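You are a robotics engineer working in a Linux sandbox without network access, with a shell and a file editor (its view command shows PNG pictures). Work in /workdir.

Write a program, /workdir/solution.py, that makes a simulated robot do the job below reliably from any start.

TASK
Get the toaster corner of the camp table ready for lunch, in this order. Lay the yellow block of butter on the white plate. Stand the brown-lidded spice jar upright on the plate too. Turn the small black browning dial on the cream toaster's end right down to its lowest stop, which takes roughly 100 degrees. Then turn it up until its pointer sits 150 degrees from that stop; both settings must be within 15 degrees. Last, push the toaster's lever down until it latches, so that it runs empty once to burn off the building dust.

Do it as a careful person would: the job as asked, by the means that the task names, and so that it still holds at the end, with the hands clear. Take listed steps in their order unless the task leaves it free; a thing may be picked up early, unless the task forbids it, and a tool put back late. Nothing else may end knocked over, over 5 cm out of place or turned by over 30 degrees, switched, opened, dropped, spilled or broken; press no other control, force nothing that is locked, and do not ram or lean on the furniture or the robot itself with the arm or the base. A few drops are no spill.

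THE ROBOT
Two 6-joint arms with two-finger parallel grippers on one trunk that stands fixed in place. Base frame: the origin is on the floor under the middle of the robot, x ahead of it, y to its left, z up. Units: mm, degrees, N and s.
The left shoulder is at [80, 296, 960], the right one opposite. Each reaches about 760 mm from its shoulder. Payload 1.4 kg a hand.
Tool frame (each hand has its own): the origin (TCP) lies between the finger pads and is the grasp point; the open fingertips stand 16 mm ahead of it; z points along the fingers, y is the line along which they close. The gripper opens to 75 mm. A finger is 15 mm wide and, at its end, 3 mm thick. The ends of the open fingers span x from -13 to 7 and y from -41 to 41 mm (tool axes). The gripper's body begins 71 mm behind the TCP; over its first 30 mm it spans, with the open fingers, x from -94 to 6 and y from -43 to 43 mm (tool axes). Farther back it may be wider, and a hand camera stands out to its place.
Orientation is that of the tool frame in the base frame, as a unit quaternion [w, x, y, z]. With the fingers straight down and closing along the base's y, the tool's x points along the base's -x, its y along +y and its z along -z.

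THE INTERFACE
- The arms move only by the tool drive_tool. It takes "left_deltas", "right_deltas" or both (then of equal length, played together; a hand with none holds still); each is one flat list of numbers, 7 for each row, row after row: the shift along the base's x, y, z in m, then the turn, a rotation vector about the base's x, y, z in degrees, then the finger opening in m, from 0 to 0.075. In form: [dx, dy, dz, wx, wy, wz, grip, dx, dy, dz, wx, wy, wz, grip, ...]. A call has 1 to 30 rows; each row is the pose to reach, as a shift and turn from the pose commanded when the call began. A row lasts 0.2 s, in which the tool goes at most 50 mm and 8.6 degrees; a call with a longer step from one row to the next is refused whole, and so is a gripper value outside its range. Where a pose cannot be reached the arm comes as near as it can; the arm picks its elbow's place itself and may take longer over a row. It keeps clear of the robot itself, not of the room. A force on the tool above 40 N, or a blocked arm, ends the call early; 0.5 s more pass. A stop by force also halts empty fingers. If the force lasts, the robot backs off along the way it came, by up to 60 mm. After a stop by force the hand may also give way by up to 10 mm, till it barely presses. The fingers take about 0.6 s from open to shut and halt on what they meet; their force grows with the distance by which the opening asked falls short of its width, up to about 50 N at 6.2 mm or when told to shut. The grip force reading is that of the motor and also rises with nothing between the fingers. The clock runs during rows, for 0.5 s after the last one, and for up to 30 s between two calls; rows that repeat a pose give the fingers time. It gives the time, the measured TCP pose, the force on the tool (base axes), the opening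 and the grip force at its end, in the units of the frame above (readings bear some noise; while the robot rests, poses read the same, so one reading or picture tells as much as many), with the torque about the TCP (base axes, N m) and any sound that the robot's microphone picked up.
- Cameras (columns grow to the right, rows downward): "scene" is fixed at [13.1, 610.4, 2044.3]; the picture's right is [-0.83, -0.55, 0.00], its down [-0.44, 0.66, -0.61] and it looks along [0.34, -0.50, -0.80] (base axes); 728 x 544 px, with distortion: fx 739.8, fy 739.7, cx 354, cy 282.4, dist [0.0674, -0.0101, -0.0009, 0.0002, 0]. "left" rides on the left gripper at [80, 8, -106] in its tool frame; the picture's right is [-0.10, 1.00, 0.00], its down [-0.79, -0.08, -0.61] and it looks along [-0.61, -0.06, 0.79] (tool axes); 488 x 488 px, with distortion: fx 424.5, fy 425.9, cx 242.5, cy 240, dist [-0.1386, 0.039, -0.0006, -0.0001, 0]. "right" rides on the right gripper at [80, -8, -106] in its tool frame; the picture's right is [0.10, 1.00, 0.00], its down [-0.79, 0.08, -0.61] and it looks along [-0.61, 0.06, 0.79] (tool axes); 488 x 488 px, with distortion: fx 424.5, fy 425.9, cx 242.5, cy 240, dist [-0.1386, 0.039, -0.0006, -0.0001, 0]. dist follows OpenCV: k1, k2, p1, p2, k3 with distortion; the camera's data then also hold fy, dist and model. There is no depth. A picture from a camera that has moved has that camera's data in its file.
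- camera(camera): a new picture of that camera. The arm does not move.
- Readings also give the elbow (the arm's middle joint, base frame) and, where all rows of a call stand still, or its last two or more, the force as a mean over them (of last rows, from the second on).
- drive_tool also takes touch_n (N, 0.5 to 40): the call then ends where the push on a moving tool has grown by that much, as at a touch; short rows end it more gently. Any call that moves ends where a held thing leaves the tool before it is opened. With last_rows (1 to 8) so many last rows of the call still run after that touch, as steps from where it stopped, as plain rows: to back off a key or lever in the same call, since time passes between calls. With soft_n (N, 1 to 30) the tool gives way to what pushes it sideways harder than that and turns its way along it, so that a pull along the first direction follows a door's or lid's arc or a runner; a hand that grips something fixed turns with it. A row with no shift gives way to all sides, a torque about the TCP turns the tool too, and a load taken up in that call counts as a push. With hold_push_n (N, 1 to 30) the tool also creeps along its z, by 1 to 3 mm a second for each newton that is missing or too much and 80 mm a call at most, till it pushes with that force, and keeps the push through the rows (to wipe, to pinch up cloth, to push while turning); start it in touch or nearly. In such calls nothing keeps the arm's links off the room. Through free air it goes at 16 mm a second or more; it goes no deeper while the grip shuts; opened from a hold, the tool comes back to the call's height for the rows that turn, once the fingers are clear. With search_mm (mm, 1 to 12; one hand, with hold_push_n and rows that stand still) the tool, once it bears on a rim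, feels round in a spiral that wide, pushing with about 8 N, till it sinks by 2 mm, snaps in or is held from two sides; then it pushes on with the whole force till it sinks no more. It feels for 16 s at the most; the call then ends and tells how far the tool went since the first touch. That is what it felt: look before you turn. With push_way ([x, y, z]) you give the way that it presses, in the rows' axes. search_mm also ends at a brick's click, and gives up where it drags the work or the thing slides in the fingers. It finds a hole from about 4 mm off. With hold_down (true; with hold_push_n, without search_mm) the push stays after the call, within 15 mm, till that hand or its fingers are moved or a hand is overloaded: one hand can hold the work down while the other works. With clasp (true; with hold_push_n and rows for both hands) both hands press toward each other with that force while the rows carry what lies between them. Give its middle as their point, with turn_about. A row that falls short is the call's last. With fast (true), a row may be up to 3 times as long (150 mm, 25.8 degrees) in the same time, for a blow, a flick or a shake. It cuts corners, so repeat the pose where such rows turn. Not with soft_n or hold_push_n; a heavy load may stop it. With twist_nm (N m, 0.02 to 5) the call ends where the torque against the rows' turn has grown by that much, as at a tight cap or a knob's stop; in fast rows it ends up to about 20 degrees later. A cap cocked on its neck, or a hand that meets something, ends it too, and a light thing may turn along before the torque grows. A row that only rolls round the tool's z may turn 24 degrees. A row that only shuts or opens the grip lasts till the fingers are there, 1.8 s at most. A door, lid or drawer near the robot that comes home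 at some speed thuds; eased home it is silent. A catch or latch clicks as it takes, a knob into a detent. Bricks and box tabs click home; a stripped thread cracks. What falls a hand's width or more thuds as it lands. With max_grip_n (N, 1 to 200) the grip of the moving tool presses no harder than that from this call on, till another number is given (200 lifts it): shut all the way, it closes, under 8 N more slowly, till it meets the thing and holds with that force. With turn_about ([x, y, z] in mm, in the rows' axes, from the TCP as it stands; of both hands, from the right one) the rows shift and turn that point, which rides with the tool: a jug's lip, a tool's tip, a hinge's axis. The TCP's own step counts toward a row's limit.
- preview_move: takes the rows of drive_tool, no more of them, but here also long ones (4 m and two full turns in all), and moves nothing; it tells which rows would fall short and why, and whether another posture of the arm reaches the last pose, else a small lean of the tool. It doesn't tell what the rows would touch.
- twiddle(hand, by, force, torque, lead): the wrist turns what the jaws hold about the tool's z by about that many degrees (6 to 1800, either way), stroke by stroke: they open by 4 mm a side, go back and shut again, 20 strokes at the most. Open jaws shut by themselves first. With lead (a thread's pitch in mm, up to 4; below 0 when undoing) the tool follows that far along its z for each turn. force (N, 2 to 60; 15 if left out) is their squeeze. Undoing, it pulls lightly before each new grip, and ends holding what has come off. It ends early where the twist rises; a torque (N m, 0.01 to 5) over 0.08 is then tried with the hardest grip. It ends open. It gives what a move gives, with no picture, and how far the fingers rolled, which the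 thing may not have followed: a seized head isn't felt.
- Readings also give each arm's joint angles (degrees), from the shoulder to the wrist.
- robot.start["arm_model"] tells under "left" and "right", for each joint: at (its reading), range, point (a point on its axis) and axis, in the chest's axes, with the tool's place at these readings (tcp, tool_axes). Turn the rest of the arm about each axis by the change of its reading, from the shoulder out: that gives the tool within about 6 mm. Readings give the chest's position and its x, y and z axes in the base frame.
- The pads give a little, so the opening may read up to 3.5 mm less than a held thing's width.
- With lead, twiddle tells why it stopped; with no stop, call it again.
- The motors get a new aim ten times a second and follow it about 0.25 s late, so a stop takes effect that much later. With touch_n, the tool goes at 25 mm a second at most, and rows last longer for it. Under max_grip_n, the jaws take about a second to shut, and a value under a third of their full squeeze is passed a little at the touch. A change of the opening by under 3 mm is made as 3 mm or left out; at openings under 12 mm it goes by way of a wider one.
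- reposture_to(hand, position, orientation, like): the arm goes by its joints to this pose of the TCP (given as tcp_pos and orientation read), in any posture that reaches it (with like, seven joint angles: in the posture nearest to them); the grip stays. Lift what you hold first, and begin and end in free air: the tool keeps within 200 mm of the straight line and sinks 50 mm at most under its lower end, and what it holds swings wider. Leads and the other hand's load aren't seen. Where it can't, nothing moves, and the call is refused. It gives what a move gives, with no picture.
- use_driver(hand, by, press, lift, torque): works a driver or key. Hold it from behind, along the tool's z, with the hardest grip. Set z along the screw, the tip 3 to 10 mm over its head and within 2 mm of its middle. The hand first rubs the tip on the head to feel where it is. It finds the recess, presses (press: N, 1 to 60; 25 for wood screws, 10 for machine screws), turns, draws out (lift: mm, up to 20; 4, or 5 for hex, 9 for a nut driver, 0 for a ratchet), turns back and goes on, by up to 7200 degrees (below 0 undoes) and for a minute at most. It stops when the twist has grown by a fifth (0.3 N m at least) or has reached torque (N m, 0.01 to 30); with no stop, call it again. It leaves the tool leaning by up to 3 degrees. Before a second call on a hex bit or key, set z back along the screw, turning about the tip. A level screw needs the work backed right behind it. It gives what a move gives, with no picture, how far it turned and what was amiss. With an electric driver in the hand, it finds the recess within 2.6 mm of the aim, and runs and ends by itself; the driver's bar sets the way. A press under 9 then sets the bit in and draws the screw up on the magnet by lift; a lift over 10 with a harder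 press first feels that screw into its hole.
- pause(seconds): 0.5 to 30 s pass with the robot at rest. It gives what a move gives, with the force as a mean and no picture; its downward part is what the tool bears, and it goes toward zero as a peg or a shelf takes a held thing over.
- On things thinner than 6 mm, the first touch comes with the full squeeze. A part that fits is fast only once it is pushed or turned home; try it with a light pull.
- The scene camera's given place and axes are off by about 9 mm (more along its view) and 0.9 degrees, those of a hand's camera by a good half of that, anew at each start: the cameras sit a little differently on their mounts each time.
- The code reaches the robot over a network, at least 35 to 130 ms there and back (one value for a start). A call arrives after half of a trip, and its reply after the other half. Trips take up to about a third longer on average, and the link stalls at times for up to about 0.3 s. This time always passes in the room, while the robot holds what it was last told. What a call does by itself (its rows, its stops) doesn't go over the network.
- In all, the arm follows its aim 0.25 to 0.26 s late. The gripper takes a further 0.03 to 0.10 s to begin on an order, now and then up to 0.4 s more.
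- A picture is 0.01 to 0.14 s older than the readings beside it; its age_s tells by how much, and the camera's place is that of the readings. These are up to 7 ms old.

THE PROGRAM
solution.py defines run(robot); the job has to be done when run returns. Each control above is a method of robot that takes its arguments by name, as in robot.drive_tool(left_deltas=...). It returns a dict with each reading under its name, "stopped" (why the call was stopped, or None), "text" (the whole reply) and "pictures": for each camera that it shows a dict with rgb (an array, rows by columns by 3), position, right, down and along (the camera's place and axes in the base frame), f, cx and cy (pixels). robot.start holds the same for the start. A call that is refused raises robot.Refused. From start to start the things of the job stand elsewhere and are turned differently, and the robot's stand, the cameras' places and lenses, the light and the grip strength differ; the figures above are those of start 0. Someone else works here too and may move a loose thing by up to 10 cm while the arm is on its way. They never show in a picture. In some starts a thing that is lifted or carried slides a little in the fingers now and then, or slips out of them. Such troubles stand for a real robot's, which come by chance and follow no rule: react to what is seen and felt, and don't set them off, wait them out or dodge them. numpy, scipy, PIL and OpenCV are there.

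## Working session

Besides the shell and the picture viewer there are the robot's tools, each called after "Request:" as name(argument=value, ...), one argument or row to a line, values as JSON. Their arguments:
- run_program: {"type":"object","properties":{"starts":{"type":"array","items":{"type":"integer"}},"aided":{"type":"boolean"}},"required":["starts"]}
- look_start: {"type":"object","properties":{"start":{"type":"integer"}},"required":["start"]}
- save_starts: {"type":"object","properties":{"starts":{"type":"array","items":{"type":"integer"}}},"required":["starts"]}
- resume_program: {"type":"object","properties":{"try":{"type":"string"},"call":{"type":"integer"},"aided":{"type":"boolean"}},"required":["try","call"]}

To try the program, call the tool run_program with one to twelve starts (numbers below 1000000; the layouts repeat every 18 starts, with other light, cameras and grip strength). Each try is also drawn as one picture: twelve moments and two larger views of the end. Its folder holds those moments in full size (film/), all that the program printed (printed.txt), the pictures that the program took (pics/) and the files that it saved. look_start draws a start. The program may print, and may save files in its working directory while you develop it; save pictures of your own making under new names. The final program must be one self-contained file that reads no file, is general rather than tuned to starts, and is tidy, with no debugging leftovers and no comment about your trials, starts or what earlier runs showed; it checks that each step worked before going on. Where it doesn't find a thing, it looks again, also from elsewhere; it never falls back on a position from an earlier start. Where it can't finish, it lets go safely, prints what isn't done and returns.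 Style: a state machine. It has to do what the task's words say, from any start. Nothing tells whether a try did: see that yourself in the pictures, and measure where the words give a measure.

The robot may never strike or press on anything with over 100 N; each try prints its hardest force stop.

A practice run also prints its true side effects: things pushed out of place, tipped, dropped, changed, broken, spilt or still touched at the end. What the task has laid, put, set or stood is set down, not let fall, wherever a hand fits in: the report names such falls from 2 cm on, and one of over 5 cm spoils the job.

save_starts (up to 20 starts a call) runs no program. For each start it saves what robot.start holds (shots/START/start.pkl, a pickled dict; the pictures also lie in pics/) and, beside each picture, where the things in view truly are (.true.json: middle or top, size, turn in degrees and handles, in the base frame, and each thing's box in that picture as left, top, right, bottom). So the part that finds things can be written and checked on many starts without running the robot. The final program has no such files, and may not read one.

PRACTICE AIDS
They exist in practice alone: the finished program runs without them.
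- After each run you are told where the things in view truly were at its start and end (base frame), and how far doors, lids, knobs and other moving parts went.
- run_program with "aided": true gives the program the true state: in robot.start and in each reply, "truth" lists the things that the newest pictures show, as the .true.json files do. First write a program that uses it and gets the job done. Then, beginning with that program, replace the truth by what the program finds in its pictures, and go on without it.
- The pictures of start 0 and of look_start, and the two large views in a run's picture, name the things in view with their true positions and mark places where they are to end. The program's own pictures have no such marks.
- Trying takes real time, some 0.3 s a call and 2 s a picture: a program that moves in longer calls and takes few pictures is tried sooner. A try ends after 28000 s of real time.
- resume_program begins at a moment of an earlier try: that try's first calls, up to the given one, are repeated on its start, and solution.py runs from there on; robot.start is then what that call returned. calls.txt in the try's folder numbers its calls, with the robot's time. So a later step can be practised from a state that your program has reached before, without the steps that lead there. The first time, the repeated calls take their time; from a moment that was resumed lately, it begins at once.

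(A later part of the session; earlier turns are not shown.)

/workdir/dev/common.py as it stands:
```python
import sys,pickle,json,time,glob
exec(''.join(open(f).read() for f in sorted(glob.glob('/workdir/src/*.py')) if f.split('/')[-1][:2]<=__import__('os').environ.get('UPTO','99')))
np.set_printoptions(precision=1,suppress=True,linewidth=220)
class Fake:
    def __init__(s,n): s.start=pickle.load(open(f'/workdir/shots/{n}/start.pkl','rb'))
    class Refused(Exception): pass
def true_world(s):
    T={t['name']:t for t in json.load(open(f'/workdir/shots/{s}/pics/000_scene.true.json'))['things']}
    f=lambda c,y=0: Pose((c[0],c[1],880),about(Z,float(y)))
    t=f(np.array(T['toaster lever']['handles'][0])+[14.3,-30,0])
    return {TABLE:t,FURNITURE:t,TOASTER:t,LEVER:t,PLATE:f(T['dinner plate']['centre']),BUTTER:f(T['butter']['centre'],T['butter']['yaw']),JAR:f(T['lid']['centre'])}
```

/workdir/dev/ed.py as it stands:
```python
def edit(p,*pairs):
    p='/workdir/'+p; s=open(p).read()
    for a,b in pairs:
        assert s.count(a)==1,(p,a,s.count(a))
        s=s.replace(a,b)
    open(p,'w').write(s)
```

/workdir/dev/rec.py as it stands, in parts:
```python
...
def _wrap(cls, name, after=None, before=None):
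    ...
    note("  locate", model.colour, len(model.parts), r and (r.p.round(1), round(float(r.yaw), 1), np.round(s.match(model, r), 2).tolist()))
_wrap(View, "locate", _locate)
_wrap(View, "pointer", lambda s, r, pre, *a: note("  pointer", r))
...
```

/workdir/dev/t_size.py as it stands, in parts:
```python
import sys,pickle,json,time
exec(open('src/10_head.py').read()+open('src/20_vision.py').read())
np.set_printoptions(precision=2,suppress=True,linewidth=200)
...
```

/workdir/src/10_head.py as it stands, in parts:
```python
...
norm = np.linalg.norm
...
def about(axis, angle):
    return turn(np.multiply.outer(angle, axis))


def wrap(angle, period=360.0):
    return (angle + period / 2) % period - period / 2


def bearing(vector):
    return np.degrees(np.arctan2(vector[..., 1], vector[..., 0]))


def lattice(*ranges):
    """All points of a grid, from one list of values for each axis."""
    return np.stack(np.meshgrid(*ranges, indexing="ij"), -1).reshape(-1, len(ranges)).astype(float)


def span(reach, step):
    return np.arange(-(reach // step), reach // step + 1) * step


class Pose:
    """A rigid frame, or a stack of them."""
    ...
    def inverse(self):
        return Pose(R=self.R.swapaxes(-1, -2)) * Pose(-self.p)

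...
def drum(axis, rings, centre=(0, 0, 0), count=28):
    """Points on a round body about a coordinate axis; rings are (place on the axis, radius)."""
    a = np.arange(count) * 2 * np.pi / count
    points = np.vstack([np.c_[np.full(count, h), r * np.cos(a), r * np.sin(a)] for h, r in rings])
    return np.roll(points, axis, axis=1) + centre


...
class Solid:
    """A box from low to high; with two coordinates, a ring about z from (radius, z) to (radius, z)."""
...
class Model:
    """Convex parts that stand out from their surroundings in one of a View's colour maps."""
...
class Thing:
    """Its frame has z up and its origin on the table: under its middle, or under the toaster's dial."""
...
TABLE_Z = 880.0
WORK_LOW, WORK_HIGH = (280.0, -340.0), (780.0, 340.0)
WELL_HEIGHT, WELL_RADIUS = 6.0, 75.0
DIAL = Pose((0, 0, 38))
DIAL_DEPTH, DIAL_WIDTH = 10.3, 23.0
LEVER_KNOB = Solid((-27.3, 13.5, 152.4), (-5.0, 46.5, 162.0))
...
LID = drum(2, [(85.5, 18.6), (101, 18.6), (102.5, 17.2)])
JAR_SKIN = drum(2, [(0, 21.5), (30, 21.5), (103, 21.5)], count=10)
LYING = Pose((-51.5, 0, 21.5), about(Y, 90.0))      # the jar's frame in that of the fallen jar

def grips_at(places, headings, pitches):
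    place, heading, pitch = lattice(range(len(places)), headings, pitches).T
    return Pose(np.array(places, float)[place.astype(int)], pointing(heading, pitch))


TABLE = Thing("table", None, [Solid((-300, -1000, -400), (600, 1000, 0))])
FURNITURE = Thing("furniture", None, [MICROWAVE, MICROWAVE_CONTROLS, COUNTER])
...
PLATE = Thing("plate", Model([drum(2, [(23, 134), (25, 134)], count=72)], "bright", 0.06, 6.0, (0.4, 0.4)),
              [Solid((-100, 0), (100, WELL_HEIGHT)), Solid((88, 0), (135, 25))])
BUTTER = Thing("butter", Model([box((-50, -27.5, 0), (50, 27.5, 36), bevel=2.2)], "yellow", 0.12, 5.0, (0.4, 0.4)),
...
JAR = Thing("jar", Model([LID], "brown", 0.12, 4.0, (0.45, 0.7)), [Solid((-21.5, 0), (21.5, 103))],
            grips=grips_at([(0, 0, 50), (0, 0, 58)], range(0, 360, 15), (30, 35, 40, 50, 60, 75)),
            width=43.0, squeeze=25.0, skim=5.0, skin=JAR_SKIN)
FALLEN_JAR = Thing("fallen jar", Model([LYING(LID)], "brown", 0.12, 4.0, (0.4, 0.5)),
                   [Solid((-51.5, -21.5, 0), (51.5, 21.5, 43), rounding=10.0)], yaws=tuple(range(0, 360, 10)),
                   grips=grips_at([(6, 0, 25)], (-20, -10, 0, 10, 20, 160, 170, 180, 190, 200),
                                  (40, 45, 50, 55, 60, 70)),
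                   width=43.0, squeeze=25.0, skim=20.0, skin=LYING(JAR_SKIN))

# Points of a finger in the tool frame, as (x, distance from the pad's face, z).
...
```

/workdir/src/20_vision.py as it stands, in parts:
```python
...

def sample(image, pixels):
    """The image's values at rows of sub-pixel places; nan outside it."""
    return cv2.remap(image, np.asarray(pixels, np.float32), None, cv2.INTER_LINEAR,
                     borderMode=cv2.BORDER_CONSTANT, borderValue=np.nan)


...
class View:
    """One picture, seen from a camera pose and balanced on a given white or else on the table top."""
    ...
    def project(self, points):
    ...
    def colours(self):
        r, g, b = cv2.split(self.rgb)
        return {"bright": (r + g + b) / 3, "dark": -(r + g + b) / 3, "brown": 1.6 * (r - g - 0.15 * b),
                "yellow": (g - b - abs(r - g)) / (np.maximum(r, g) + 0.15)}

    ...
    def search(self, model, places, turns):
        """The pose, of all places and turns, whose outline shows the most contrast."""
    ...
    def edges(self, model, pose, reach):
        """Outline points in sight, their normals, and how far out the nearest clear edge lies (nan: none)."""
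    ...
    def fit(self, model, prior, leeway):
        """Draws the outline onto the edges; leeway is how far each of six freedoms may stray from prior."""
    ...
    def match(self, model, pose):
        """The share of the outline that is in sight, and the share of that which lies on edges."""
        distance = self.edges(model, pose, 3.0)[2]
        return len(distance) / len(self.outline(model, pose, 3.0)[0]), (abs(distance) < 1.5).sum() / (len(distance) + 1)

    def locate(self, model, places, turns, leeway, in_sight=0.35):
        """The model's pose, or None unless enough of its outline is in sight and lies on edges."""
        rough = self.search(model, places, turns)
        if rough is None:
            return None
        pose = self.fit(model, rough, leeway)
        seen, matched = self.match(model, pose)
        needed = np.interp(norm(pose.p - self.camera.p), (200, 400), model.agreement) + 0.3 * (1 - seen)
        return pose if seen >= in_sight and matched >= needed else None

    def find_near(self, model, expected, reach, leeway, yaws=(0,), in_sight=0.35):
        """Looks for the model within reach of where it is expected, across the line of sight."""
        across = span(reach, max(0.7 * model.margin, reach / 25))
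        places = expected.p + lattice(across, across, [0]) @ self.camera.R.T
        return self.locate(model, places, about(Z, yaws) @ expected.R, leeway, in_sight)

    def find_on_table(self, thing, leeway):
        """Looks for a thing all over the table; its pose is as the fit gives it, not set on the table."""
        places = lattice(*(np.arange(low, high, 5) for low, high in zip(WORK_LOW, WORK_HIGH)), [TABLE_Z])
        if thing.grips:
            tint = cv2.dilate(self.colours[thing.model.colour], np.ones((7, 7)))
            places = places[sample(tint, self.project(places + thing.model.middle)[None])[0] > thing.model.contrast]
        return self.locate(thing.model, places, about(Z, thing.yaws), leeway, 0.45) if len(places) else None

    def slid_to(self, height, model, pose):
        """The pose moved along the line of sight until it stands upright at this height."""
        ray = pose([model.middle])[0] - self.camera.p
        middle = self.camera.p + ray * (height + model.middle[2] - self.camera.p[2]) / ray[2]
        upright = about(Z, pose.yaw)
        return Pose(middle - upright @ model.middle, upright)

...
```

View /tmp/o.png

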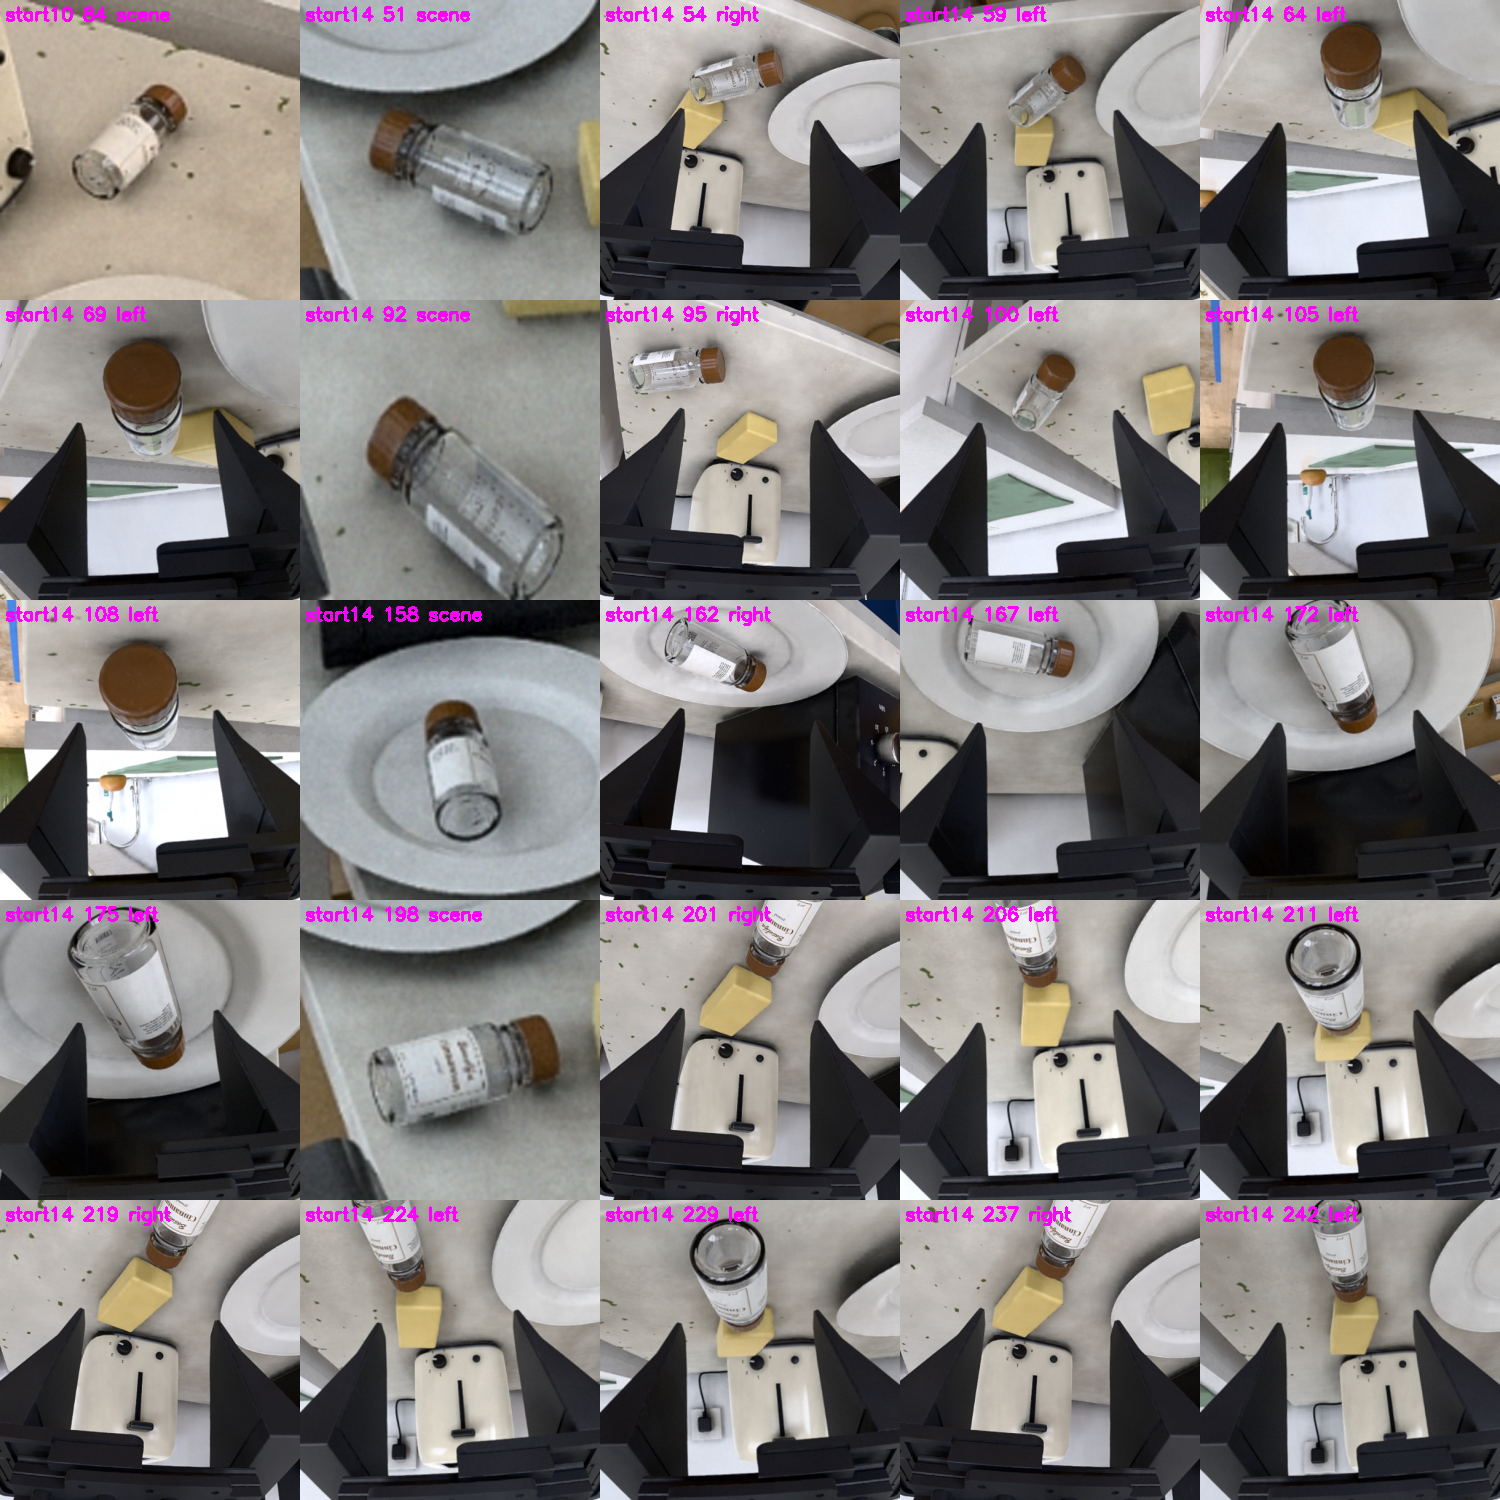

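```bash
cd /workdir; python3 - <<'E'
import pickle
L=pickle.load(open('runs/020_start14/log.pkl','rb'))
for i in (51,158,198):
    for t in L[i-1]['reply']['truth']:
        if t['name'] in ('spice jar','lid'): print(i,t)
L=pickle.load(open('runs/020_start10/log.pkl','rb'))
print([t for t in L[83]['reply']['truth'] if t['name']=='spice jar'])
E
sed -n '/^\[6[0-9]\]\|^\[7[0-9]\]\|^\[8[0-9]\]\|^\[1[0-2][0-9]\]\|^\[1[789][0-9]\]/p' runs/020_start14/notes.txt | grep -v "locate bright\|locate yellow"| sed 's/dq \[[^]]*\]//; s/array//g; s/  */ /g; s/strain.*F/F/; s/box None//' | cut -c1-150
```

```text
51 {'name': 'spice jar', 'centre': [402.0, 35.0, 902.0], 'size': [43.0, 43.0, 100.0], 'yaw': -137.0, 'tilt': 90, 'foot_top_z': [872.0, 931.0]}
51 {'name': 'lid', 'centre': [371.0, 67.0, 902.0], 'size': [39.0, 39.0, 18.0], 'yaw': -137.0, 'tilt': 90, 'foot_top_z': [875.0, 928.0]}
158 {'name': 'spice jar', 'centre': [404.0, 221.0, 908.0], 'size': [43.0, 43.0, 100.0], 'yaw': -9.0, 'tilt': 90, 'foot_top_z': [879.0, 936.0]}
158 {'name': 'lid', 'centre': [411.0, 265.0, 908.0], 'size': [39.0, 39.0, 18.0], 'yaw': -9.0, 'tilt': 90, 'foot_top_z': [882.0, 934.0]}
198 {'name': 'spice jar', 'centre': [384.0, 9.0, 902.0], 'size': [43.0, 43.0, 100.0], 'yaw': -88.0, 'tilt': 90, 'foot_top_z': [872.0, 931.0]}
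198 {'name': 'lid', 'centre': [428.0, 11.0, 902.0], 'size': [39.0, 39.0, 18.0], 'yaw': -88.0, 'tilt': 90, 'foot_top_z': [875.0, 928.0]}
[{'name': 'spice jar', 'centre': [611.0, -102.0, 902.0], 'size': [43.0, 43.0, 100.0], 'yaw': -4.0, 'tilt': 90, 'foot_top_z': [875.0, 928.0]}]
[61] l t192 n50 at [184. 295. 985.] off [ 2.2 1.4 -0.2 0.2 -1.1 -0.1] F [ 1. -2. 1.] gap 75.0 0.0
[61] PLAN fallen jar left 20.60943910572604 [ 399.2 -124.7 880. ] [-0.5 0.9 0. ]
[61] == PICK fallen jar left 21 goal [ 399.2 -124.7 880. ]
[63] l t201 n36 at [366. 66. 958.] off [-1.4 -0.3 -4.7 0.4 0.8 0. ] F [-3. 2. -0.] gap 75.0 0.1
[64] locate brown 1 (([405.7, 30.9, 879.5]), 134.1, [1.0, 0.93])
[64] correct left by [-0.9 -3.4 1. -0. -0. 0. ] error [ 3.7 -10. -1.8 -0.5 -1.9 1.7]
[65] l t202 n1 at [372. 62. 956.] off [ 0.1 -0.3 0.5 0. -0.2 -0.3] F [-3. 1. 0.] gap 75.0 0.0
[66] l t203 n4 at [385. 48. 924.] off [-2.1 2.1 -4. 0.5 0.7 -0. ] F [-1. 1. 1.] gap 75.0 0.1
[67] l t204 n1 at [388. 45. 934.] off [ 1.1 -0.8 5.1 -0.6 -0.8 0.2] F [ 1. 1. -1.] gap 75.0 0.1
[68] l t205 n1 at [386. 47. 927.] off [-0.8 0.9 -1.7 0.2 0.4 -0. ] F [ 1. -1. 2.] gap 75.0 0.0
[69] locate brown 1 (([404.2, 28. , 879.5]), 134.1, [1.0, 0.86])
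[69] correct left by [ 0.6 -0.5 1. 0. 0. 0. ] error [ 4.3 -10.5 -0.8 -0.5 -1.9 1.7]
[70] l t207 n4 at [402. 32. 906.] off [ 1.7 0. 0.1 -0.1 -0.2 -0.1] F [-3. 3. -0.] gap 75.0 0.0
[71] l t211 n8 at [403. 32. 905.] off [ 1. -0. -0.5 0.1 -0.1 0.3] F [-2. 2. -0.] gap 41.7 22.1
[72] HELD gripped lid centre-tcp [-30.1 37.9 -4.8] tilt 90 foot [876.0, 925.0]  gap 41.7
[74] l t214 n11 at [399. 34. 921.] off [-3.8 2.9 -4.6 0.6 0.9 -0.2] F [ 2. -1. -2.] gap 41.7 22.1
[76] HELD lifted lid centre-tcp [-30.2 38.5 -4.8] tilt 89 foot [892.0, 942.0]  gap 41.7
[76] == CARRY
[77] l t218 n16 at [ 398. -119. 924.] off [ 1.5 0.3 -1.8 -0.2 0.2 -0.2] F [-6. 6. -3.] gap 41.7 22.0
[80] l t219 n1 at [ 395. -117. 922.] off [-1.1 2.7 -3.4 0.7 0.2 -0. ] F [ 8. -7. -0.] gap 41.7 22.4
[82] HELD carried lid centre-tcp [-21.6 44.8 -7.2] tilt 89 foot [891.0, 940.0]  gap 41.7
[82] == SET_DOWN
[83] l t221 n2 at [ 399. -119. 916.] off [ 2.8 0.4 1.6 -0.6 -0.5 0.1] F [ 0. -2. 2.] gap 41.7 22.1
[84] l t222 n3 at [ 396. -120. 909.] off [-0.3 -0.8 0.1 0.1 -0.2 -0.1] F [2. 0. 1.] gap 41.7 21.3
[85] l t223 n2 at [ 398. -122. 907.] off [ 1.8 -2.5 5.7 -0.8 -0.2 -0.2] F [ 0. -1. 3.] gap 41.7 22.5
[86] l t224 n3 at [ 398. -125. 907.] off [ 2.2 -5.3 7.2 -1.3 -0.7 0.1] F [ 2. -2. 3.] gap 41.7 22.2
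[87] HELD lowered lid centre-tcp [-20.7 44.6 -7.2] tilt 91 foot [876.0, 925.0]  gap 41.7
[88] l t226 n2 at [ 399. -124. 907.] off [ 1.5 1.1 0. -0.1 0. -0. ] F [0. 0. 0.] gap 74.7 0.0
[89] l t228 n9 at [369. -74. 956.] off [-3.5 3.2 -6.6 1.4 0.5 -0.3] F [ 5. -6. 1.] gap 74.7 0.0
[89] == PARK
[100] == PARK
[102] l t282 n51 at [179. 289. 986.] off [-2.1 -0.1 -0.7 0.1 -0.3 -0.5] F [ 0. -1. 2.] gap 74.7 0.0
[102] PLAN fallen jar left 23.091360081773473 [419.5 -67.4 931.5] [0. 0. 1.]
[102] == PICK fallen jar left 23 goal [419.5 -67.4 931.5]
[104] l t293 n49 at [373. -76. 953.] off [ 1.3 0.4 -5.2 0.5 0.7 0.3] F [-3. 4. -1.] gap 74.7 0.1
[105] locate brown 1 (([ 401.7, -128.1, 883. ]), 119.4, [1.0, 0.89])
[105] correct left by [-0.6 -0.1 -2.5 0. 0. -0. ] error [ 3.7 -10.6 -3.3 -0.5 -1.9 1.7]
[106] l t294 n1 at [376. -82. 950.] off [ 0.6 0.6 -1.2 -0.3 -0.2 0.1] F [-5. 6. -2.] gap 74.7 0.0
[107] l t296 n4 at [ 389. -104. 927.] off [ 0.8 0.7 -0. 0.1 0.1 -0.1] F [-2. 4. -1.] gap 74.7 0.1
[108] locate brown 1 (([ 400.8, -129.2, 879.5]), 119.4, [1.0, 0.87])
[108] correct left by [ 0.3 0.9 1. 0.1 0. -0. ] error [ 4. -9.7 -2.3 -0.4 -1.8 1.7]
[109] l t297 n4 at [ 399. -122. 905.] off [ 0.5 0.6 -0.2 0.1 0.1 -0. ] F [-4. 5. -1.] gap 74.7 0.1
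[110] l t301 n8 at [ 400. -125. 906.] off [ 0.9 -2.4 0.9 0. -0.5 0.3] F [-2. 2. 0.] gap 41.4 23.2
[111] HELD gripped lid centre-tcp [-22. 43.4 -6.1] tilt 90 foot [877.0, 925.0]  gap 41.4
[113] l t304 n11 at [ 395. -120. 917.] off [-3.6 5.3 -9.9 1.2 1.1 -0.1] F [ 0. -0. -3.] gap 41.4 22.7
[115] HELD lifted lid centre-tcp [-21.9 43.5 -6.2] tilt 89 foot [888.0, 936.0]  gap 41.4
[115] == CARRY
[117] l t316 n52 at [394. -79. 953.] off [-0.3 -2.4 -4.3 -1. 1.3 -0.2] F [ 3. -7. 0.] gap 41.4 23.1
[119] l t318 n1 at [394. -73. 956.] off [-0.3 3.3 -1.2 0.6 0.4 0.1] F [ 1. -2. -1.] gap 41.4 22.9
[121] l t319 n1 at [399. -79. 963.] off [ 4.6 -2.2 5.3 -1. -0.8 -0. ] F [-3. 6. -2.] gap 41.4 22.9
[123] HELD carried lid centre-tcp [ 2.1 15.1 34.1] tilt 3 foot [986.0, 1007.0]  gap 41.4
[123] == SET_DOWN
[124] l t320 n3 at [396. -72. 952.] off [ 1.1 4.4 -2. 1.1 0.3 -0.2] F [ 0. -1. 1.] gap 41.4 23.2
[125] l t321 n3 at [396. -78. 947.] off [ 1.2 -1.8 2.1 -0.6 -0.3 0.2] F [ 0. -0. 1.] gap 41.4 22.7
[126] l t322 n2 at [395. -78. 941.] off [ 0.1 -1.5 1.9 0.1 -0.4 -0.2] F [ 2. -3. 3.] gap 41.4 22.9
[127] l t323 n2 at [397. -76. 941.] off [ 2.6 0.5 6.8 -0.5 -1.5 0.5] F [-1. 0. 2.] gap 41.4 22.4
[128] l t325 n3 at [395. -77. 940.] off [ 0.8 -0.9 7.2 -0. -1.4 -0.2] F [ 1. -2. 3.] gap 41.4 22.7
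[129] HELD lowered lid centre-tcp [ 4.8 15.9 35.9] tilt 2 foot [965.0, 985.0]  gap 41.4
[171] l t457 n54 at [399. 195. 977.] off [-1.5 -1. -5.1 0.4 1.1 -0.5] F [-4. 2. -2.] gap 74.8 0.0
[172] locate brown 1 (([409.2, 216.8, 879.7]), 81.0, [1.0, 0.51])
[172] correct left by [-1.1 -2.9 6.8 -0. -0. -0. ] error [ 3.3 -12.6 4. -0.4 -1.3 1.7]
[173] l t458 n1 at [406. 197. 972.] off [ 4.6 -1.5 -0.2 -0. -0.7 0.1] F [ 7. -3. 3.] gap 74.8 0.0
[174] l t459 n4 at [404. 209. 940.] off [-2. -0.7 0.2 -0.2 -0.2 -0.1] F [-1. 1. 0.] gap 74.8 0.0
[175] locate brown 1 (([408.8, 218.9, 885.1]), 81.0, [1.0, 0.46])
[175] correct left by [-0.7 -4.9 1.4 -0. 0. -0. ] error [ 2.6 -17.5 5.4 -0.5 -1.3 1.7]
[176] l t461 n4 at [411. 220. 910.] off [ 1.9 -0.3 -1.4 0.2 0.3 -0.1] F [-0. -0. 2.] gap 74.8 0.1
[177] l t465 n8 at [411. 220. 909.] off [ 0.2 0.7 -1.4 0.1 0.1 0. ] F [-4. -0. 0.] gap 41.5 21.2
[178] HELD gripped lid centre-tcp [ 5.8 41. -2.1] tilt 90 foot [882.0, 932.0]  gap 41.5
[180] l t468 n11 at [409. 221. 929.] off [-1.2 -0.3 0.2 0.4 0.5 -0.2] F [ 0. -1. -4.] gap 41.5 20.6
[182] HELD lifted lid centre-tcp [ 6.3 41.5 -3. ] tilt 90 foot [903.0, 952.0]  gap 41.5
[182] == CARRY
[183] l t469 n2 at [409. 221. 945.] off [ 1.8 -0.4 -0.2 -0. -0.1 -0. ] F [ 1. -2. -3.] gap 41.5 20.7
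[186] l t478 n34 at [406. -26. 924.] off [ 0.9 -1.3 1.2 -0.6 -0.1 0.1] F [ 4. -4. 1.] gap 41.5 21.5
[188] HELD carried lid centre-tcp [23.7 19.9 -4.2] tilt 91 foot [894.0, 944.0]  gap 41.5
[188] == SET_DOWN
[189] l t479 n2 at [406. -25. 911.] off [ 0.5 -0. -4.4 0.5 0.4 -0.1] F [ 2. -2. 1.] gap 41.5 21.2
[190] l t480 n2 at [405. -25. 905.] off [-0. -0.5 1.2 -0.3 -0.2 0.1] F [ 6. -6. 0.] gap 41.5 20.5
[191] l t481 n2 at [407. -24. 904.] off [ 1.2 0.4 6.8 -0.2 -0.2 -0.1] F [ 4. -5. 6.] gap 41.5 20.6
[192] l t482 n2 at [406. -25. 903.] off [ 0.5 -0.3 6.3 -0.2 -0.7 -0.1] F [-2. 2. 7.] gap 41.4 20.2
[193] HELD lowered lid centre-tcp [23.5 19.3 -2.7] tilt 90 foot [876.0, 926.0]  gap 41.4
[194] l t484 n2 at [406. -27. 905.] off [ 0.8 -1.9 0.9 -0.6 -0.1 -0.1] F [0. 0. 0.] gap 75.0 0.0
[195] l t487 n8 at [381. -24. 964.] off [ 0.8 0.9 -8.8 0.8 0.6 0.2] F [ 1. 1. -2.] gap 75.0 0.1
[195] == PARK
[197] l t499 n56 at [178. 283. 992.] off [-1.7 0.3 -1.1 -0.1 -0.3 -0. ] F [-1. -2. 1.] gap 75.0 0.0
```

```bash
cd /workdir; cat > dev/lying_data.py <<'E'
exec(open('/workdir/dev/common.py').read())
def cases(runs,standing=False):
    for r in runs:
        L=pickle.load(open('/workdir/runs/'+r+'/log.pkl','rb')); WH={e['arm']:e['white'] for e in L if 'white' in e and 'arm' in e}; lid=None; seen=set()
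        cams=[e['fits'][-1][4] for e in L if e.get('fits') and 'arm' not in e]
        for i,e in enumerate(L):
            if e['call']!='camera': continue
            T={t['name']:t for t in e['reply'].get('truth') or []}; name,pic=list(e['reply']['pictures'].items())[0]; J=T.get('spice jar')
            if not J or 'held' in e or (J['tilt']<45)!=standing: continue
            if 'lid' in T: lid=np.array(T['lid']['centre'],float)
            c=np.array(J['centre'],float); ax=about(Z,J['yaw']+90.)[:,0]
            if standing: ax=Z
            elif lid is None or abs(norm(lid-c)-44)>5 or lid[2]>950: ax=-ax if ax[1]>0 else ax
            else: ax=(lid-c)/norm(lid-c)
            if name=='scene':
                if tuple(c) in seen or ('fits' in e and not standing): continue
                seen.add(tuple(c)); v=View(pic,Pose(*cams[-1])); kind='scene'
            elif e.get('inspect') or (e.get('fits') and e['fits'][0][1]=='brown'):
                v=View(pic,Pose(*e['camera']),WH[name]); kind='inspect' if e.get('inspect') else 'hover'
                hand=v.camera*Pose(*e['mount']).inverse() if 'mount' in e else None
            else: continue
            yield f"{r[4:]} {i+1} {kind}",kind,v,c,ax,pic
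E
cat > /tmp/t3.py <<'E'
exec(open('/workdir/dev/lying_data.py').read())
for tag,kind,v,c,ax,pic in cases(['020_start10','020_start14']):
    if kind=='hover': continue
    out=[]
    for th in (JAR,FALLEN_JAR):
        t0=time.time()
        m=Model(th.model.parts,'brown',0.12,4.0,(0,0)); p=v.find_on_table(Thing('x',m,[],th.yaws,th.grips),(30,30,10,0.7,0.7,15))
        out.append('none' if p is None else f"{(p([m.middle])[0]-c-44*ax).round()} yaw{wrap(p.yaw-bearing(ax),180):4.0f} m{v.match(m,p)[1]:.2f} {time.time()-t0:.1f}s")
    print(tag,round(bearing(ax)),'|',*out,sep='  ')
E
python3 /tmp/t3.py
```

```text
start10 84 scene  -94  |  [-26.  70.  72.] yaw -77 m0.70 0.0s  [21. -3. -2.] yaw  79 m0.80 0.1s
start14 51 scene  134  |  [-12. -76.  72.] yaw  53 m0.65 0.0s  [ 3. -6. -1.] yaw  20 m0.56 0.0s
start14 54 inspect  134  |  [-46. -18.  56.] yaw  48 m0.24 0.0s  [ 5. -6. -1.] yaw   1 m0.93 0.0s
start14 59 inspect  134  |  [-77.  -4.  76.] yaw  43 m0.27 0.0s  [15. -5. -5.] yaw  51 m0.53 0.0s
start14 92 scene  119  |  [-14. -63.  73.] yaw  48 m0.34 0.0s  [  5. -11.   2.] yaw   4 m0.77 0.0s
start14 95 inspect  119  |  [-65. -24.  68.] yaw  49 m0.20 0.0s  [ 3.  0. -0.] yaw  77 m0.39 0.0s
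start14 100 inspect  119  |  [-25.   3.  41.] yaw  44 m0.25 0.0s  [ 8. -9.  6.] yaw  54 m0.67 0.0s
start14 158 scene  81  |  [-17. -86.  66.] yaw -87 m0.58 0.0s  [ 5. -3. -6.] yaw  52 m0.61 0.0s
start14 162 inspect  81  |  [-89. -56.  50.] yaw -69 m0.14 0.0s  [ 9. -4.  1.] yaw  -1 m0.78 0.0s
start14 167 inspect  81  |  [-44. -30.  63.] yaw -74 m0.25 0.0s  [ 25.  -6. -28.] yaw -79 m0.56 0.0s
start14 198 scene  3  |  [-28. -72.  75.] yaw  -0 m0.75 0.0s  [ 8. -9. -1.] yaw -10 m0.77 0.0s
start14 201 inspect  3  |  [-49. -34.  60.] yaw -10 m0.23 0.0s  [ 7. -6. -3.] yaw  -3 m0.75 0.0s
start14 206 inspect  3  |  [-42.  -8.  68.] yaw  -1 m0.20 0.0s  [ 18. -18.  -3.] yaw -11 m0.65 0.0s
start14 219 inspect  3  |  [-35. -18.  56.] yaw  -1 m0.18 0.0s  [ 2. -7.  2.] yaw   1 m0.75 0.0s
start14 224 inspect  3  |  [-51.   4.  77.] yaw  -5 m0.16 0.0s  [ 16. -19.  -1.] yaw  -1 m0.60 0.0s
start14 237 inspect  3  |  [-44. -26.  65.] yaw  -3 m0.22 0.0s  [ 9. -5. -4.] yaw  -4 m0.67 0.0s
start14 242 inspect  3  |  [-37. -12.  59.] yaw -14 m0.23 0.0s  [ 33. -17. -13.] yaw  13 m0.49 0.0s
start14 255 inspect  3  |  [-47. -16.  66.] yaw  -0 m0.19 0.0s  [13. -4. -8.] yaw  -8 m0.66 0.0s
start14 260 inspect  3  |  [-39. -15.  65.] yaw  -1 m0.16 0.0s  [ 18. -16.  -3.] yaw  18 m0.57 0.0s
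```

```bash
cd /workdir; cat > /tmp/t3.py <<'E'
exec(open('/workdir/dev/lying_data.py').read())
BODY=Model([LYING(drum(2,[(0,18.5),(3,21.3),(70,21.3),(76,18),(102,18.6)]))],'edgy',float(sys.argv[1]),3.0)
tiles=[]
for tag,kind,v,c,ax,pic in cases(['020_start10','020_start14']):
    if kind=='hover': continue
    t0=time.time(); th=FALLEN_JAR
    m=Model(th.model.parts,'brown',0.12,4.0,(0,0)); p=v.find_on_table(Thing('x',m,[],th.yaws,th.grips),(30,30,3,0.7,0.7,15))
    lid=v.slid_to(880,m,p)([m.middle])[0]
    b=v.colours['bright']; v.colours['edgy']=cv2.morphologyEx(b,cv2.MORPH_GRADIENT,np.ones((3,3)))
    v.colours['edgy']=cv2.morphologyEx(np.minimum(v.colours['edgy'],1.5*BODY.contrast),cv2.MORPH_CLOSE,np.ones((5,5)))
    res=[]
    for yaw in range(0,360,10):
        P=Pose(lid,about(Z,float(yaw)))*Pose(-m.middle); F=v.fit(BODY,P,(4,4,1,.1,.1,5)); s,mt=v.match(BODY,F); res.append((mt*s**0.5,F))
    k=int(np.argmax([r[0] for r in res])); F=res[k][1]
    other=max(r[0] for r in res if abs(wrap(r[1].yaw-bearing(ax)))>15)
    # busy
    px=v.focal[0]/norm(lid-v.camera.p); busy=cv2.GaussianBlur(v.colours['edgy'],(0,0),3*px)
    yaws=np.arange(0,360,2.); P=Pose(lid,about(Z,yaws))*Pose(-m.middle)
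    pts=LYING(drum(2,[(h,17) for h in range(2,80,6)],count=8)); sc=np.nan_to_num(sample(busy,v.project(P(pts))),nan=0.0).mean(1)
    print(tag,round(bearing(ax)),f"| fit yaw err {wrap(F.yaw-bearing(ax)):.0f} score {res[k][0]:.2f} other {other:.2f} pos {(F([(0,0,21.5)])[0]-c-1.5*ax).round()} | busy {wrap(yaws[sc.argmax()]-bearing(ax)):.0f}  {time.time()-t0:.1f}s")
    im=np.clip(v.colours['edgy']/BODY.contrast*150,0,255).astype(np.uint8); im=cv2.cvtColor(im,cv2.COLOR_GRAY2BGR); pts,n,d=v.edges(BODY,F,3.0)
    for q,dd in zip(v.project(F(pts)),d): im[int(q[1]+.5),int(q[0]+.5)]=(0,255,0) if abs(dd)<1.5 else (0,0,255)
    u,w=v.project(c).astype(int); r=int(80*px); im=np.pad(im,((r,r),(r,r),(0,0)))[w:w+2*r,u:u+2*r]; tiles.append(cv2.resize(im,(300,300)))
tiles=tiles[:15]; cv2.imwrite('/tmp/o.png',np.vstack([np.hstack(tiles[i:i+5]) for i in range(0,len(tiles),5)]))
E
python3 /tmp/t3.py 0.12
```

```text
start10 84 scene -94 | fit yaw err -6 score 0.46 other 0.40 pos [19.  1. -1.] | busy 2  0.4s
start14 51 scene 134 | fit yaw err 2 score 0.47 other 0.34 pos [  5. -10.  -0.] | busy -4  0.4s
start14 54 inspect 134 | fit yaw err 1 score 0.51 other 0.26 pos [ 2. -4.  1.] | busy -2  0.3s
start14 59 inspect 134 | fit yaw err 2 score 0.55 other 0.28 pos [ 8. -4. -0.] | busy -4  0.3s
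start14 92 scene 119 | fit yaw err 0 score 0.47 other 0.38 pos [ 7. -8. -0.] | busy -1  0.4s
start14 95 inspect 119 | fit yaw err -2 score 0.68 other 0.20 pos [ 1. -3. -0.] | busy -5  0.3s
start14 100 inspect 119 | fit yaw err -5 score 0.40 other 0.29 pos [  7. -11.   0.] | busy -3  0.3s
start14 158 scene 81 | fit yaw err -3 score 0.54 other 0.40 pos [ 4.  3. -6.] | busy -1  0.4s
start14 162 inspect 81 | fit yaw err -3 score 0.37 other 0.32 pos [28. -1. -7.] | busy 5  0.3s
start14 167 inspect 81 | fit yaw err 0 score 0.52 other 0.25 pos [ 10. -11.  -6.] | busy 3  0.3s
start14 198 scene 3 | fit yaw err -3 score 0.55 other 0.34 pos [ 9. -4. -1.] | busy 11  0.4s
start14 201 inspect 3 | fit yaw err -1 score 0.59 other 0.28 pos [ 3. -6.  0.] | busy 1  0.3s
start14 206 inspect 3 | fit yaw err 2 score 0.40 other 0.30 pos [ 13. -19.   0.] | busy 5  0.4s
start14 219 inspect 3 | fit yaw err -1 score 0.55 other 0.32 pos [ 5. -6. -0.] | busy -7  0.3s
start14 224 inspect 3 | fit yaw err -2 score 0.47 other 0.27 pos [ 13. -17.   0.] | busy 5  0.3s
start14 237 inspect 3 | fit yaw err -1 score 0.62 other 0.32 pos [ 3. -6.  1.] | busy 1  0.3s
start14 242 inspect 3 | fit yaw err 2 score 0.43 other 0.28 pos [ 14. -18.   1.] | busy 3  0.3s
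start14 255 inspect 3 | fit yaw err -1 score 0.59 other 0.33 pos [ 3. -4.  1.] | busy -5  0.3s
start14 260 inspect 3 | fit yaw err 3 score 0.45 other 0.31 pos [ 13. -18.   0.] | busy 5  0.3s
```

View /tmp/o.png

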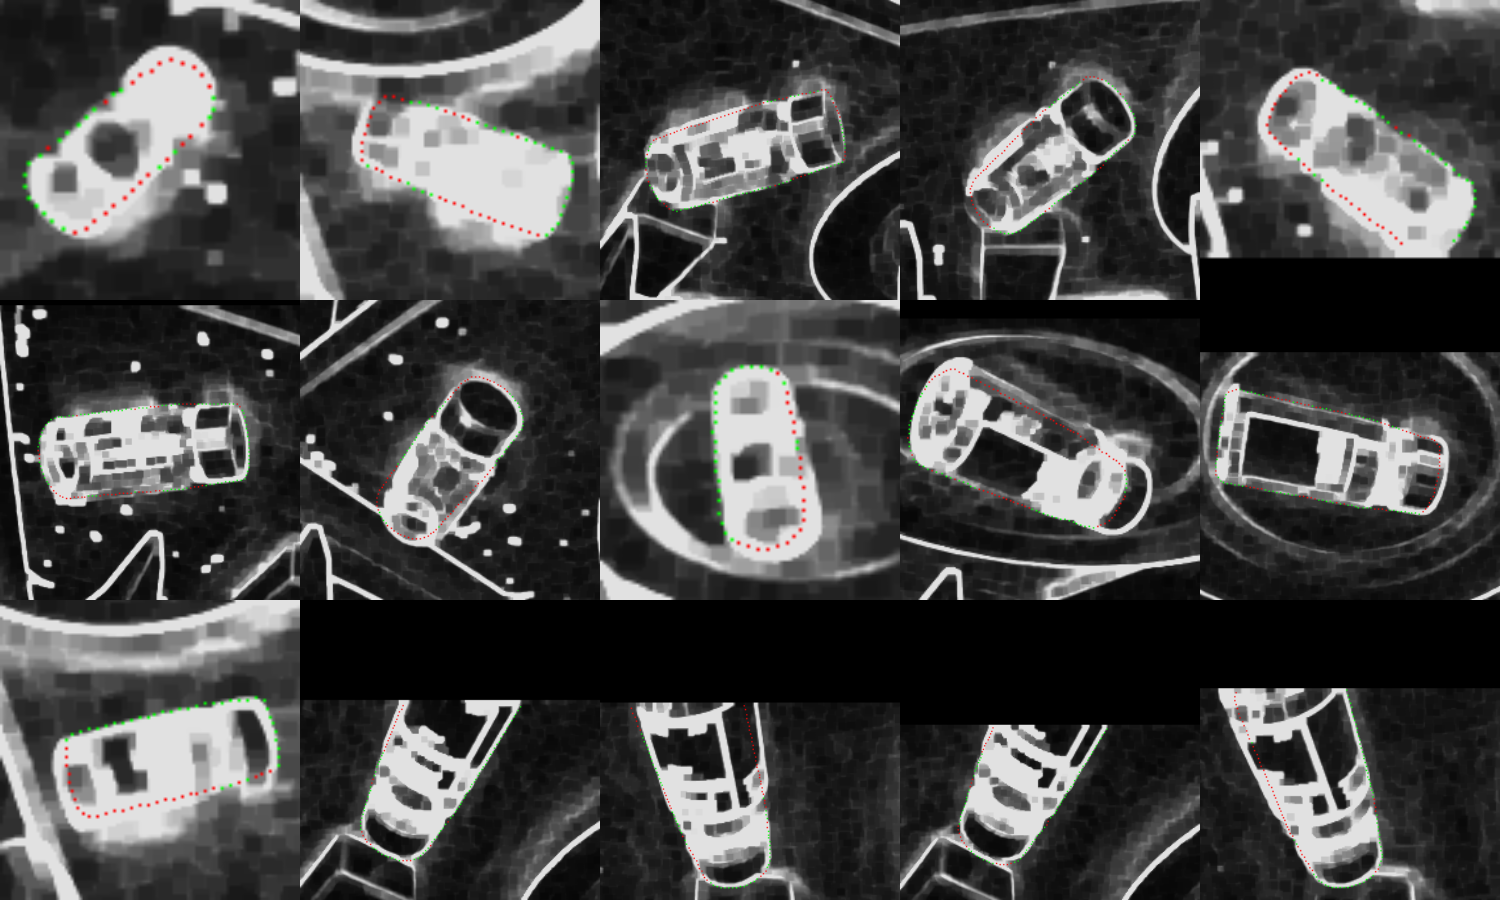

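```bash
cd /workdir; python3 --version; python3 - <<'E'
exec(open('dev/ed.py').read())
edit('src/10_head.py',
('''WELL_HEIGHT, WELL_RADIUS = 6.0, 75.0
''','''WELL_HEIGHT, WELL_RADIUS = 6.0, 75.0
PLATE_PROFILE = (80, 92, 126, 127), (WELL_HEIGHT, 16, 24, 0)    # its height at these distances from its middle
'''),
('''JAR_SKIN = drum(2, [(0, 21.5), (30, 21.5), (103, 21.5)], count=10)''',
 '''JAR_SKIN = drum(2, [(height, 21.5) for height in (0, 25, 50, 75, 103)], count=12)'''),
('''              [Solid((-100, 0), (100, WELL_HEIGHT)), Solid((88, 0), (135, 25))])''',
 '''              [Solid((-100, 0), (100, WELL_HEIGHT)), Solid((84, 0), (135, 18)), Solid((105, 0), (135, 25))])'''),
('''                   grips=grips_at([(6, 0, 25)], (-20, -10, 0, 10, 20, 160, 170, 180, 190, 200),
                                  (40, 45, 50, 55, 60, 70)),
                   width=43.0, squeeze=25.0, skim=20.0, skin=LYING(JAR_SKIN))
''','''                   grips=LYING_GRIPS[LYING_GRIPS.R[:, 0, 2] < 0.6],     # from lower down its body hides its lid
                   width=43.0, squeeze=25.0, skim=20.0, skin=LYING(JAR_SKIN))
JARS = JAR, FALLEN_JAR
'''),
('''TABLE = Thing("table"''','''LYING_GRIPS = grips_at([(6, 0, 25)], [*span(20, 10), *(180 + span(20, 10))], (40, 45, 50, 55, 60, 70))
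TABLE = Thing("table"'''))
edit('src/20_vision.py',
('''    def find_on_table(self, thing, leeway):
        """Looks for a thing all over the table; its pose is as the fit gives it, not set on the table."""
        places = lattice(*(np.arange(low, high, 5) for low, high in zip(WORK_LOW, WORK_HIGH)), [TABLE_Z])
        if thing.grips:
            tint = cv2.dilate(self.colours[thing.model.colour], np.ones((7, 7)))
            places = places[sample(tint, self.project(places + thing.model.middle)[None])[0] > thing.model.contrast]
        return self.locate(thing.model, places, about(Z, thing.yaws), leeway, 0.45) if len(places) else None
''','''    def find_on_table(self, thing, leeway=(30, 30, 10, 0.7, 0.7, 15)):
        """Looks for a thing all over the table; its pose is as the fit gives it, not set on the table."""
        places = lattice(*(np.arange(low, high, 5) for low, high in zip(WORK_LOW, WORK_HIGH)), [TABLE_Z])
        if thing.grips:
            tint = cv2.dilate(self.colours[thing.model.colour], np.ones((7, 7)))
            places = places[sample(tint, self.project(places + thing.model.middle)[None])[0] > thing.model.contrast]
        rough = self.search(thing.model, places, about(Z, thing.yaws)) if len(places) else None
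        if rough and thing is FALLEN_JAR:
            rough, leeway = self.turned_to_body(rough), (*leeway[:5], 2)
        return rough and self.confirm(thing.model, rough, leeway, 0.45)

    def turned_to_body(self, pose):
        """The fallen jar's pose turned about its lid until its glass body covers the most edges."""
        edges = cv2.morphologyEx(self.colours["bright"], cv2.MORPH_GRADIENT, np.ones((3, 3)))
        edges = cv2.morphologyEx(np.where(self.hidden, 0, edges.clip(0, 0.18)), cv2.MORPH_CLOSE, np.ones((5, 5)))
        edges = cv2.GaussianBlur(edges, (0, 0), 3 * self.focal[0] / norm(pose.p - self.camera.p))
        body = LYING(drum(2, [(height, 17) for height in range(2, 80, 6)], count=8))
        poses = Pose(pose.p, about(Z, np.arange(0, 360, 2)))
        return poses[np.nan_to_num(sample(edges, self.project(poses(body)))).mean(1).argmax()]
'''),
('''    def locate(self, model, places, turns, leeway, in_sight=0.35):
        """The model's pose, or None unless enough of its outline is in sight and lies on edges."""
        rough = self.search(model, places, turns)
        if rough is None:
            return None
        pose = self.fit(model, rough, leeway)
''','''    def confirm(self, model, rough, leeway, in_sight):
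        """The model's fitted pose, or None unless enough of its outline is in sight and lies on edges."""
        pose = self.fit(model, rough, leeway)
'''),
('''    def find_near(self, model, expected, reach, leeway, yaws=(0,), in_sight=0.35):''','''    def find_near(self, model, expected, reach, leeway=ROUGHLY, yaws=(0,)):'''),
('''        return self.locate(model, places, about(Z, yaws) @ expected.R, leeway, in_sight)
''','''        rough = self.search(model, places, about(Z, yaws) @ expected.R)
        return rough and self.confirm(model, rough, leeway, 0.35)
'''),
('''leeway=(30, 30, 10, 0.7, 0.7, 15)):''','''leeway=ROUGHLY):'''),
('''def sample(image, pixels):''','''ROUGHLY = (30, 30, 10, 0.7, 0.7, 15)    # how far a fit may shift and turn a thing that lies on the table


def sample(image, pixels):'''))
# the fallen jar's frame lies under its lid
edit('src/10_head.py',
('''LYING = Pose((-51.5, 0, 21.5), about(Y, 90.0))      # the jar's frame in that of the fallen jar''',
 '''LYING = Pose((-94, 0, 21.5), about(Y, 90.0))    # the jar's frame in that of the fallen jar, which is under its lid'''),
('''[Solid((-51.5, -21.5, 0), (51.5, 21.5, 43), rounding=10.0)], yaws=tuple(range(0, 360, 10)),''','''[Solid((-94, -21.5, 0), (9, 21.5, 43), rounding=10.0)], yaws=tuple(range(0, 180, 20)),'''),
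('''grips_at([(6, 0, 25)],''','''grips_at([(-37, 0, 25)],'''))
edit('dev/rec.py',('''_wrap(View, "locate", _locate)''','''_wrap(View, "confirm", _locate)'''))
E
cat > /tmp/t3.py <<'E'
exec(open('/workdir/dev/lying_data.py').read())
for tag,kind,v,c,ax,pic in cases(sys.argv[1:]):
    if kind=='hover': continue
    out=[]
    for th in JARS:
        t0=time.time(); m=th.model; p=v.find_on_table(th)
        out.append('none' if p is None else f"{(v.slid_to(880,m,p)([m.middle])[0]-c-44*ax).round()} yaw{wrap(p.yaw-bearing(ax)):4.0f} m{v.match(m,p)[1]:.2f} {time.time()-t0:.1f}s")
    print(tag,round(bearing(ax)),'|',*out,sep='  ')
E
python3 /tmp/t3.py 020_start10 020_start14
```

```text
Python 3.13.15
start10 84 scene  -94  |  none  [19. -5. -0.] yaw  -0 m0.95 0.0s
start14 51 scene  134  |  none  [ 2. -6. -0.] yaw  -1 m0.81 0.0s
start14 54 inspect  134  |  none  [ 1. -3. -0.] yaw  -0 m0.98 0.0s
start14 59 inspect  134  |  none  [ 6. -4. -0.] yaw   0 m0.97 0.0s
start14 92 scene  119  |  none  [ 4. -5. -0.] yaw  -5 m0.80 0.0s
start14 95 inspect  119  |  none  [ 2. -2. -0.] yaw   0 m0.98 0.0s
start14 100 inspect  119  |  none  [ 9. -9. -0.] yaw  -0 m0.92 0.0s
start14 158 scene  81  |  none  none
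start14 162 inspect  81  |  none  [24. 13. -6.] yaw   8 m0.61 0.0s
start14 167 inspect  81  |  none  [ 7. -3. -6.] yaw   9 m0.48 0.0s
start14 198 scene  3  |  [-28. -71.  74.] yaw  -0 m0.75 0.0s  [ 5. -7. -0.] yaw   9 m0.70 0.0s
start14 201 inspect  3  |  none  [ 5. -6. -0.] yaw   0 m0.73 0.0s
start14 206 inspect  3  |  none  [ 15. -18.  -0.] yaw   5 m0.70 0.0s
start14 219 inspect  3  |  none  [ 4. -7. -0.] yaw  -5 m0.71 0.0s
start14 224 inspect  3  |  none  [ 16. -19.  -0.] yaw   1 m0.63 0.0s
start14 237 inspect  3  |  none  [ 6. -6. -0.] yaw   0 m0.69 0.0s
start14 242 inspect  3  |  none  [ 19. -16.  -0.] yaw   6 m0.49 0.0s
start14 255 inspect  3  |  none  [ 6. -5. -0.] yaw  -6 m0.71 0.0s
start14 260 inspect  3  |  none  [ 15. -17.  -0.] yaw   5 m0.73 0.0s
```

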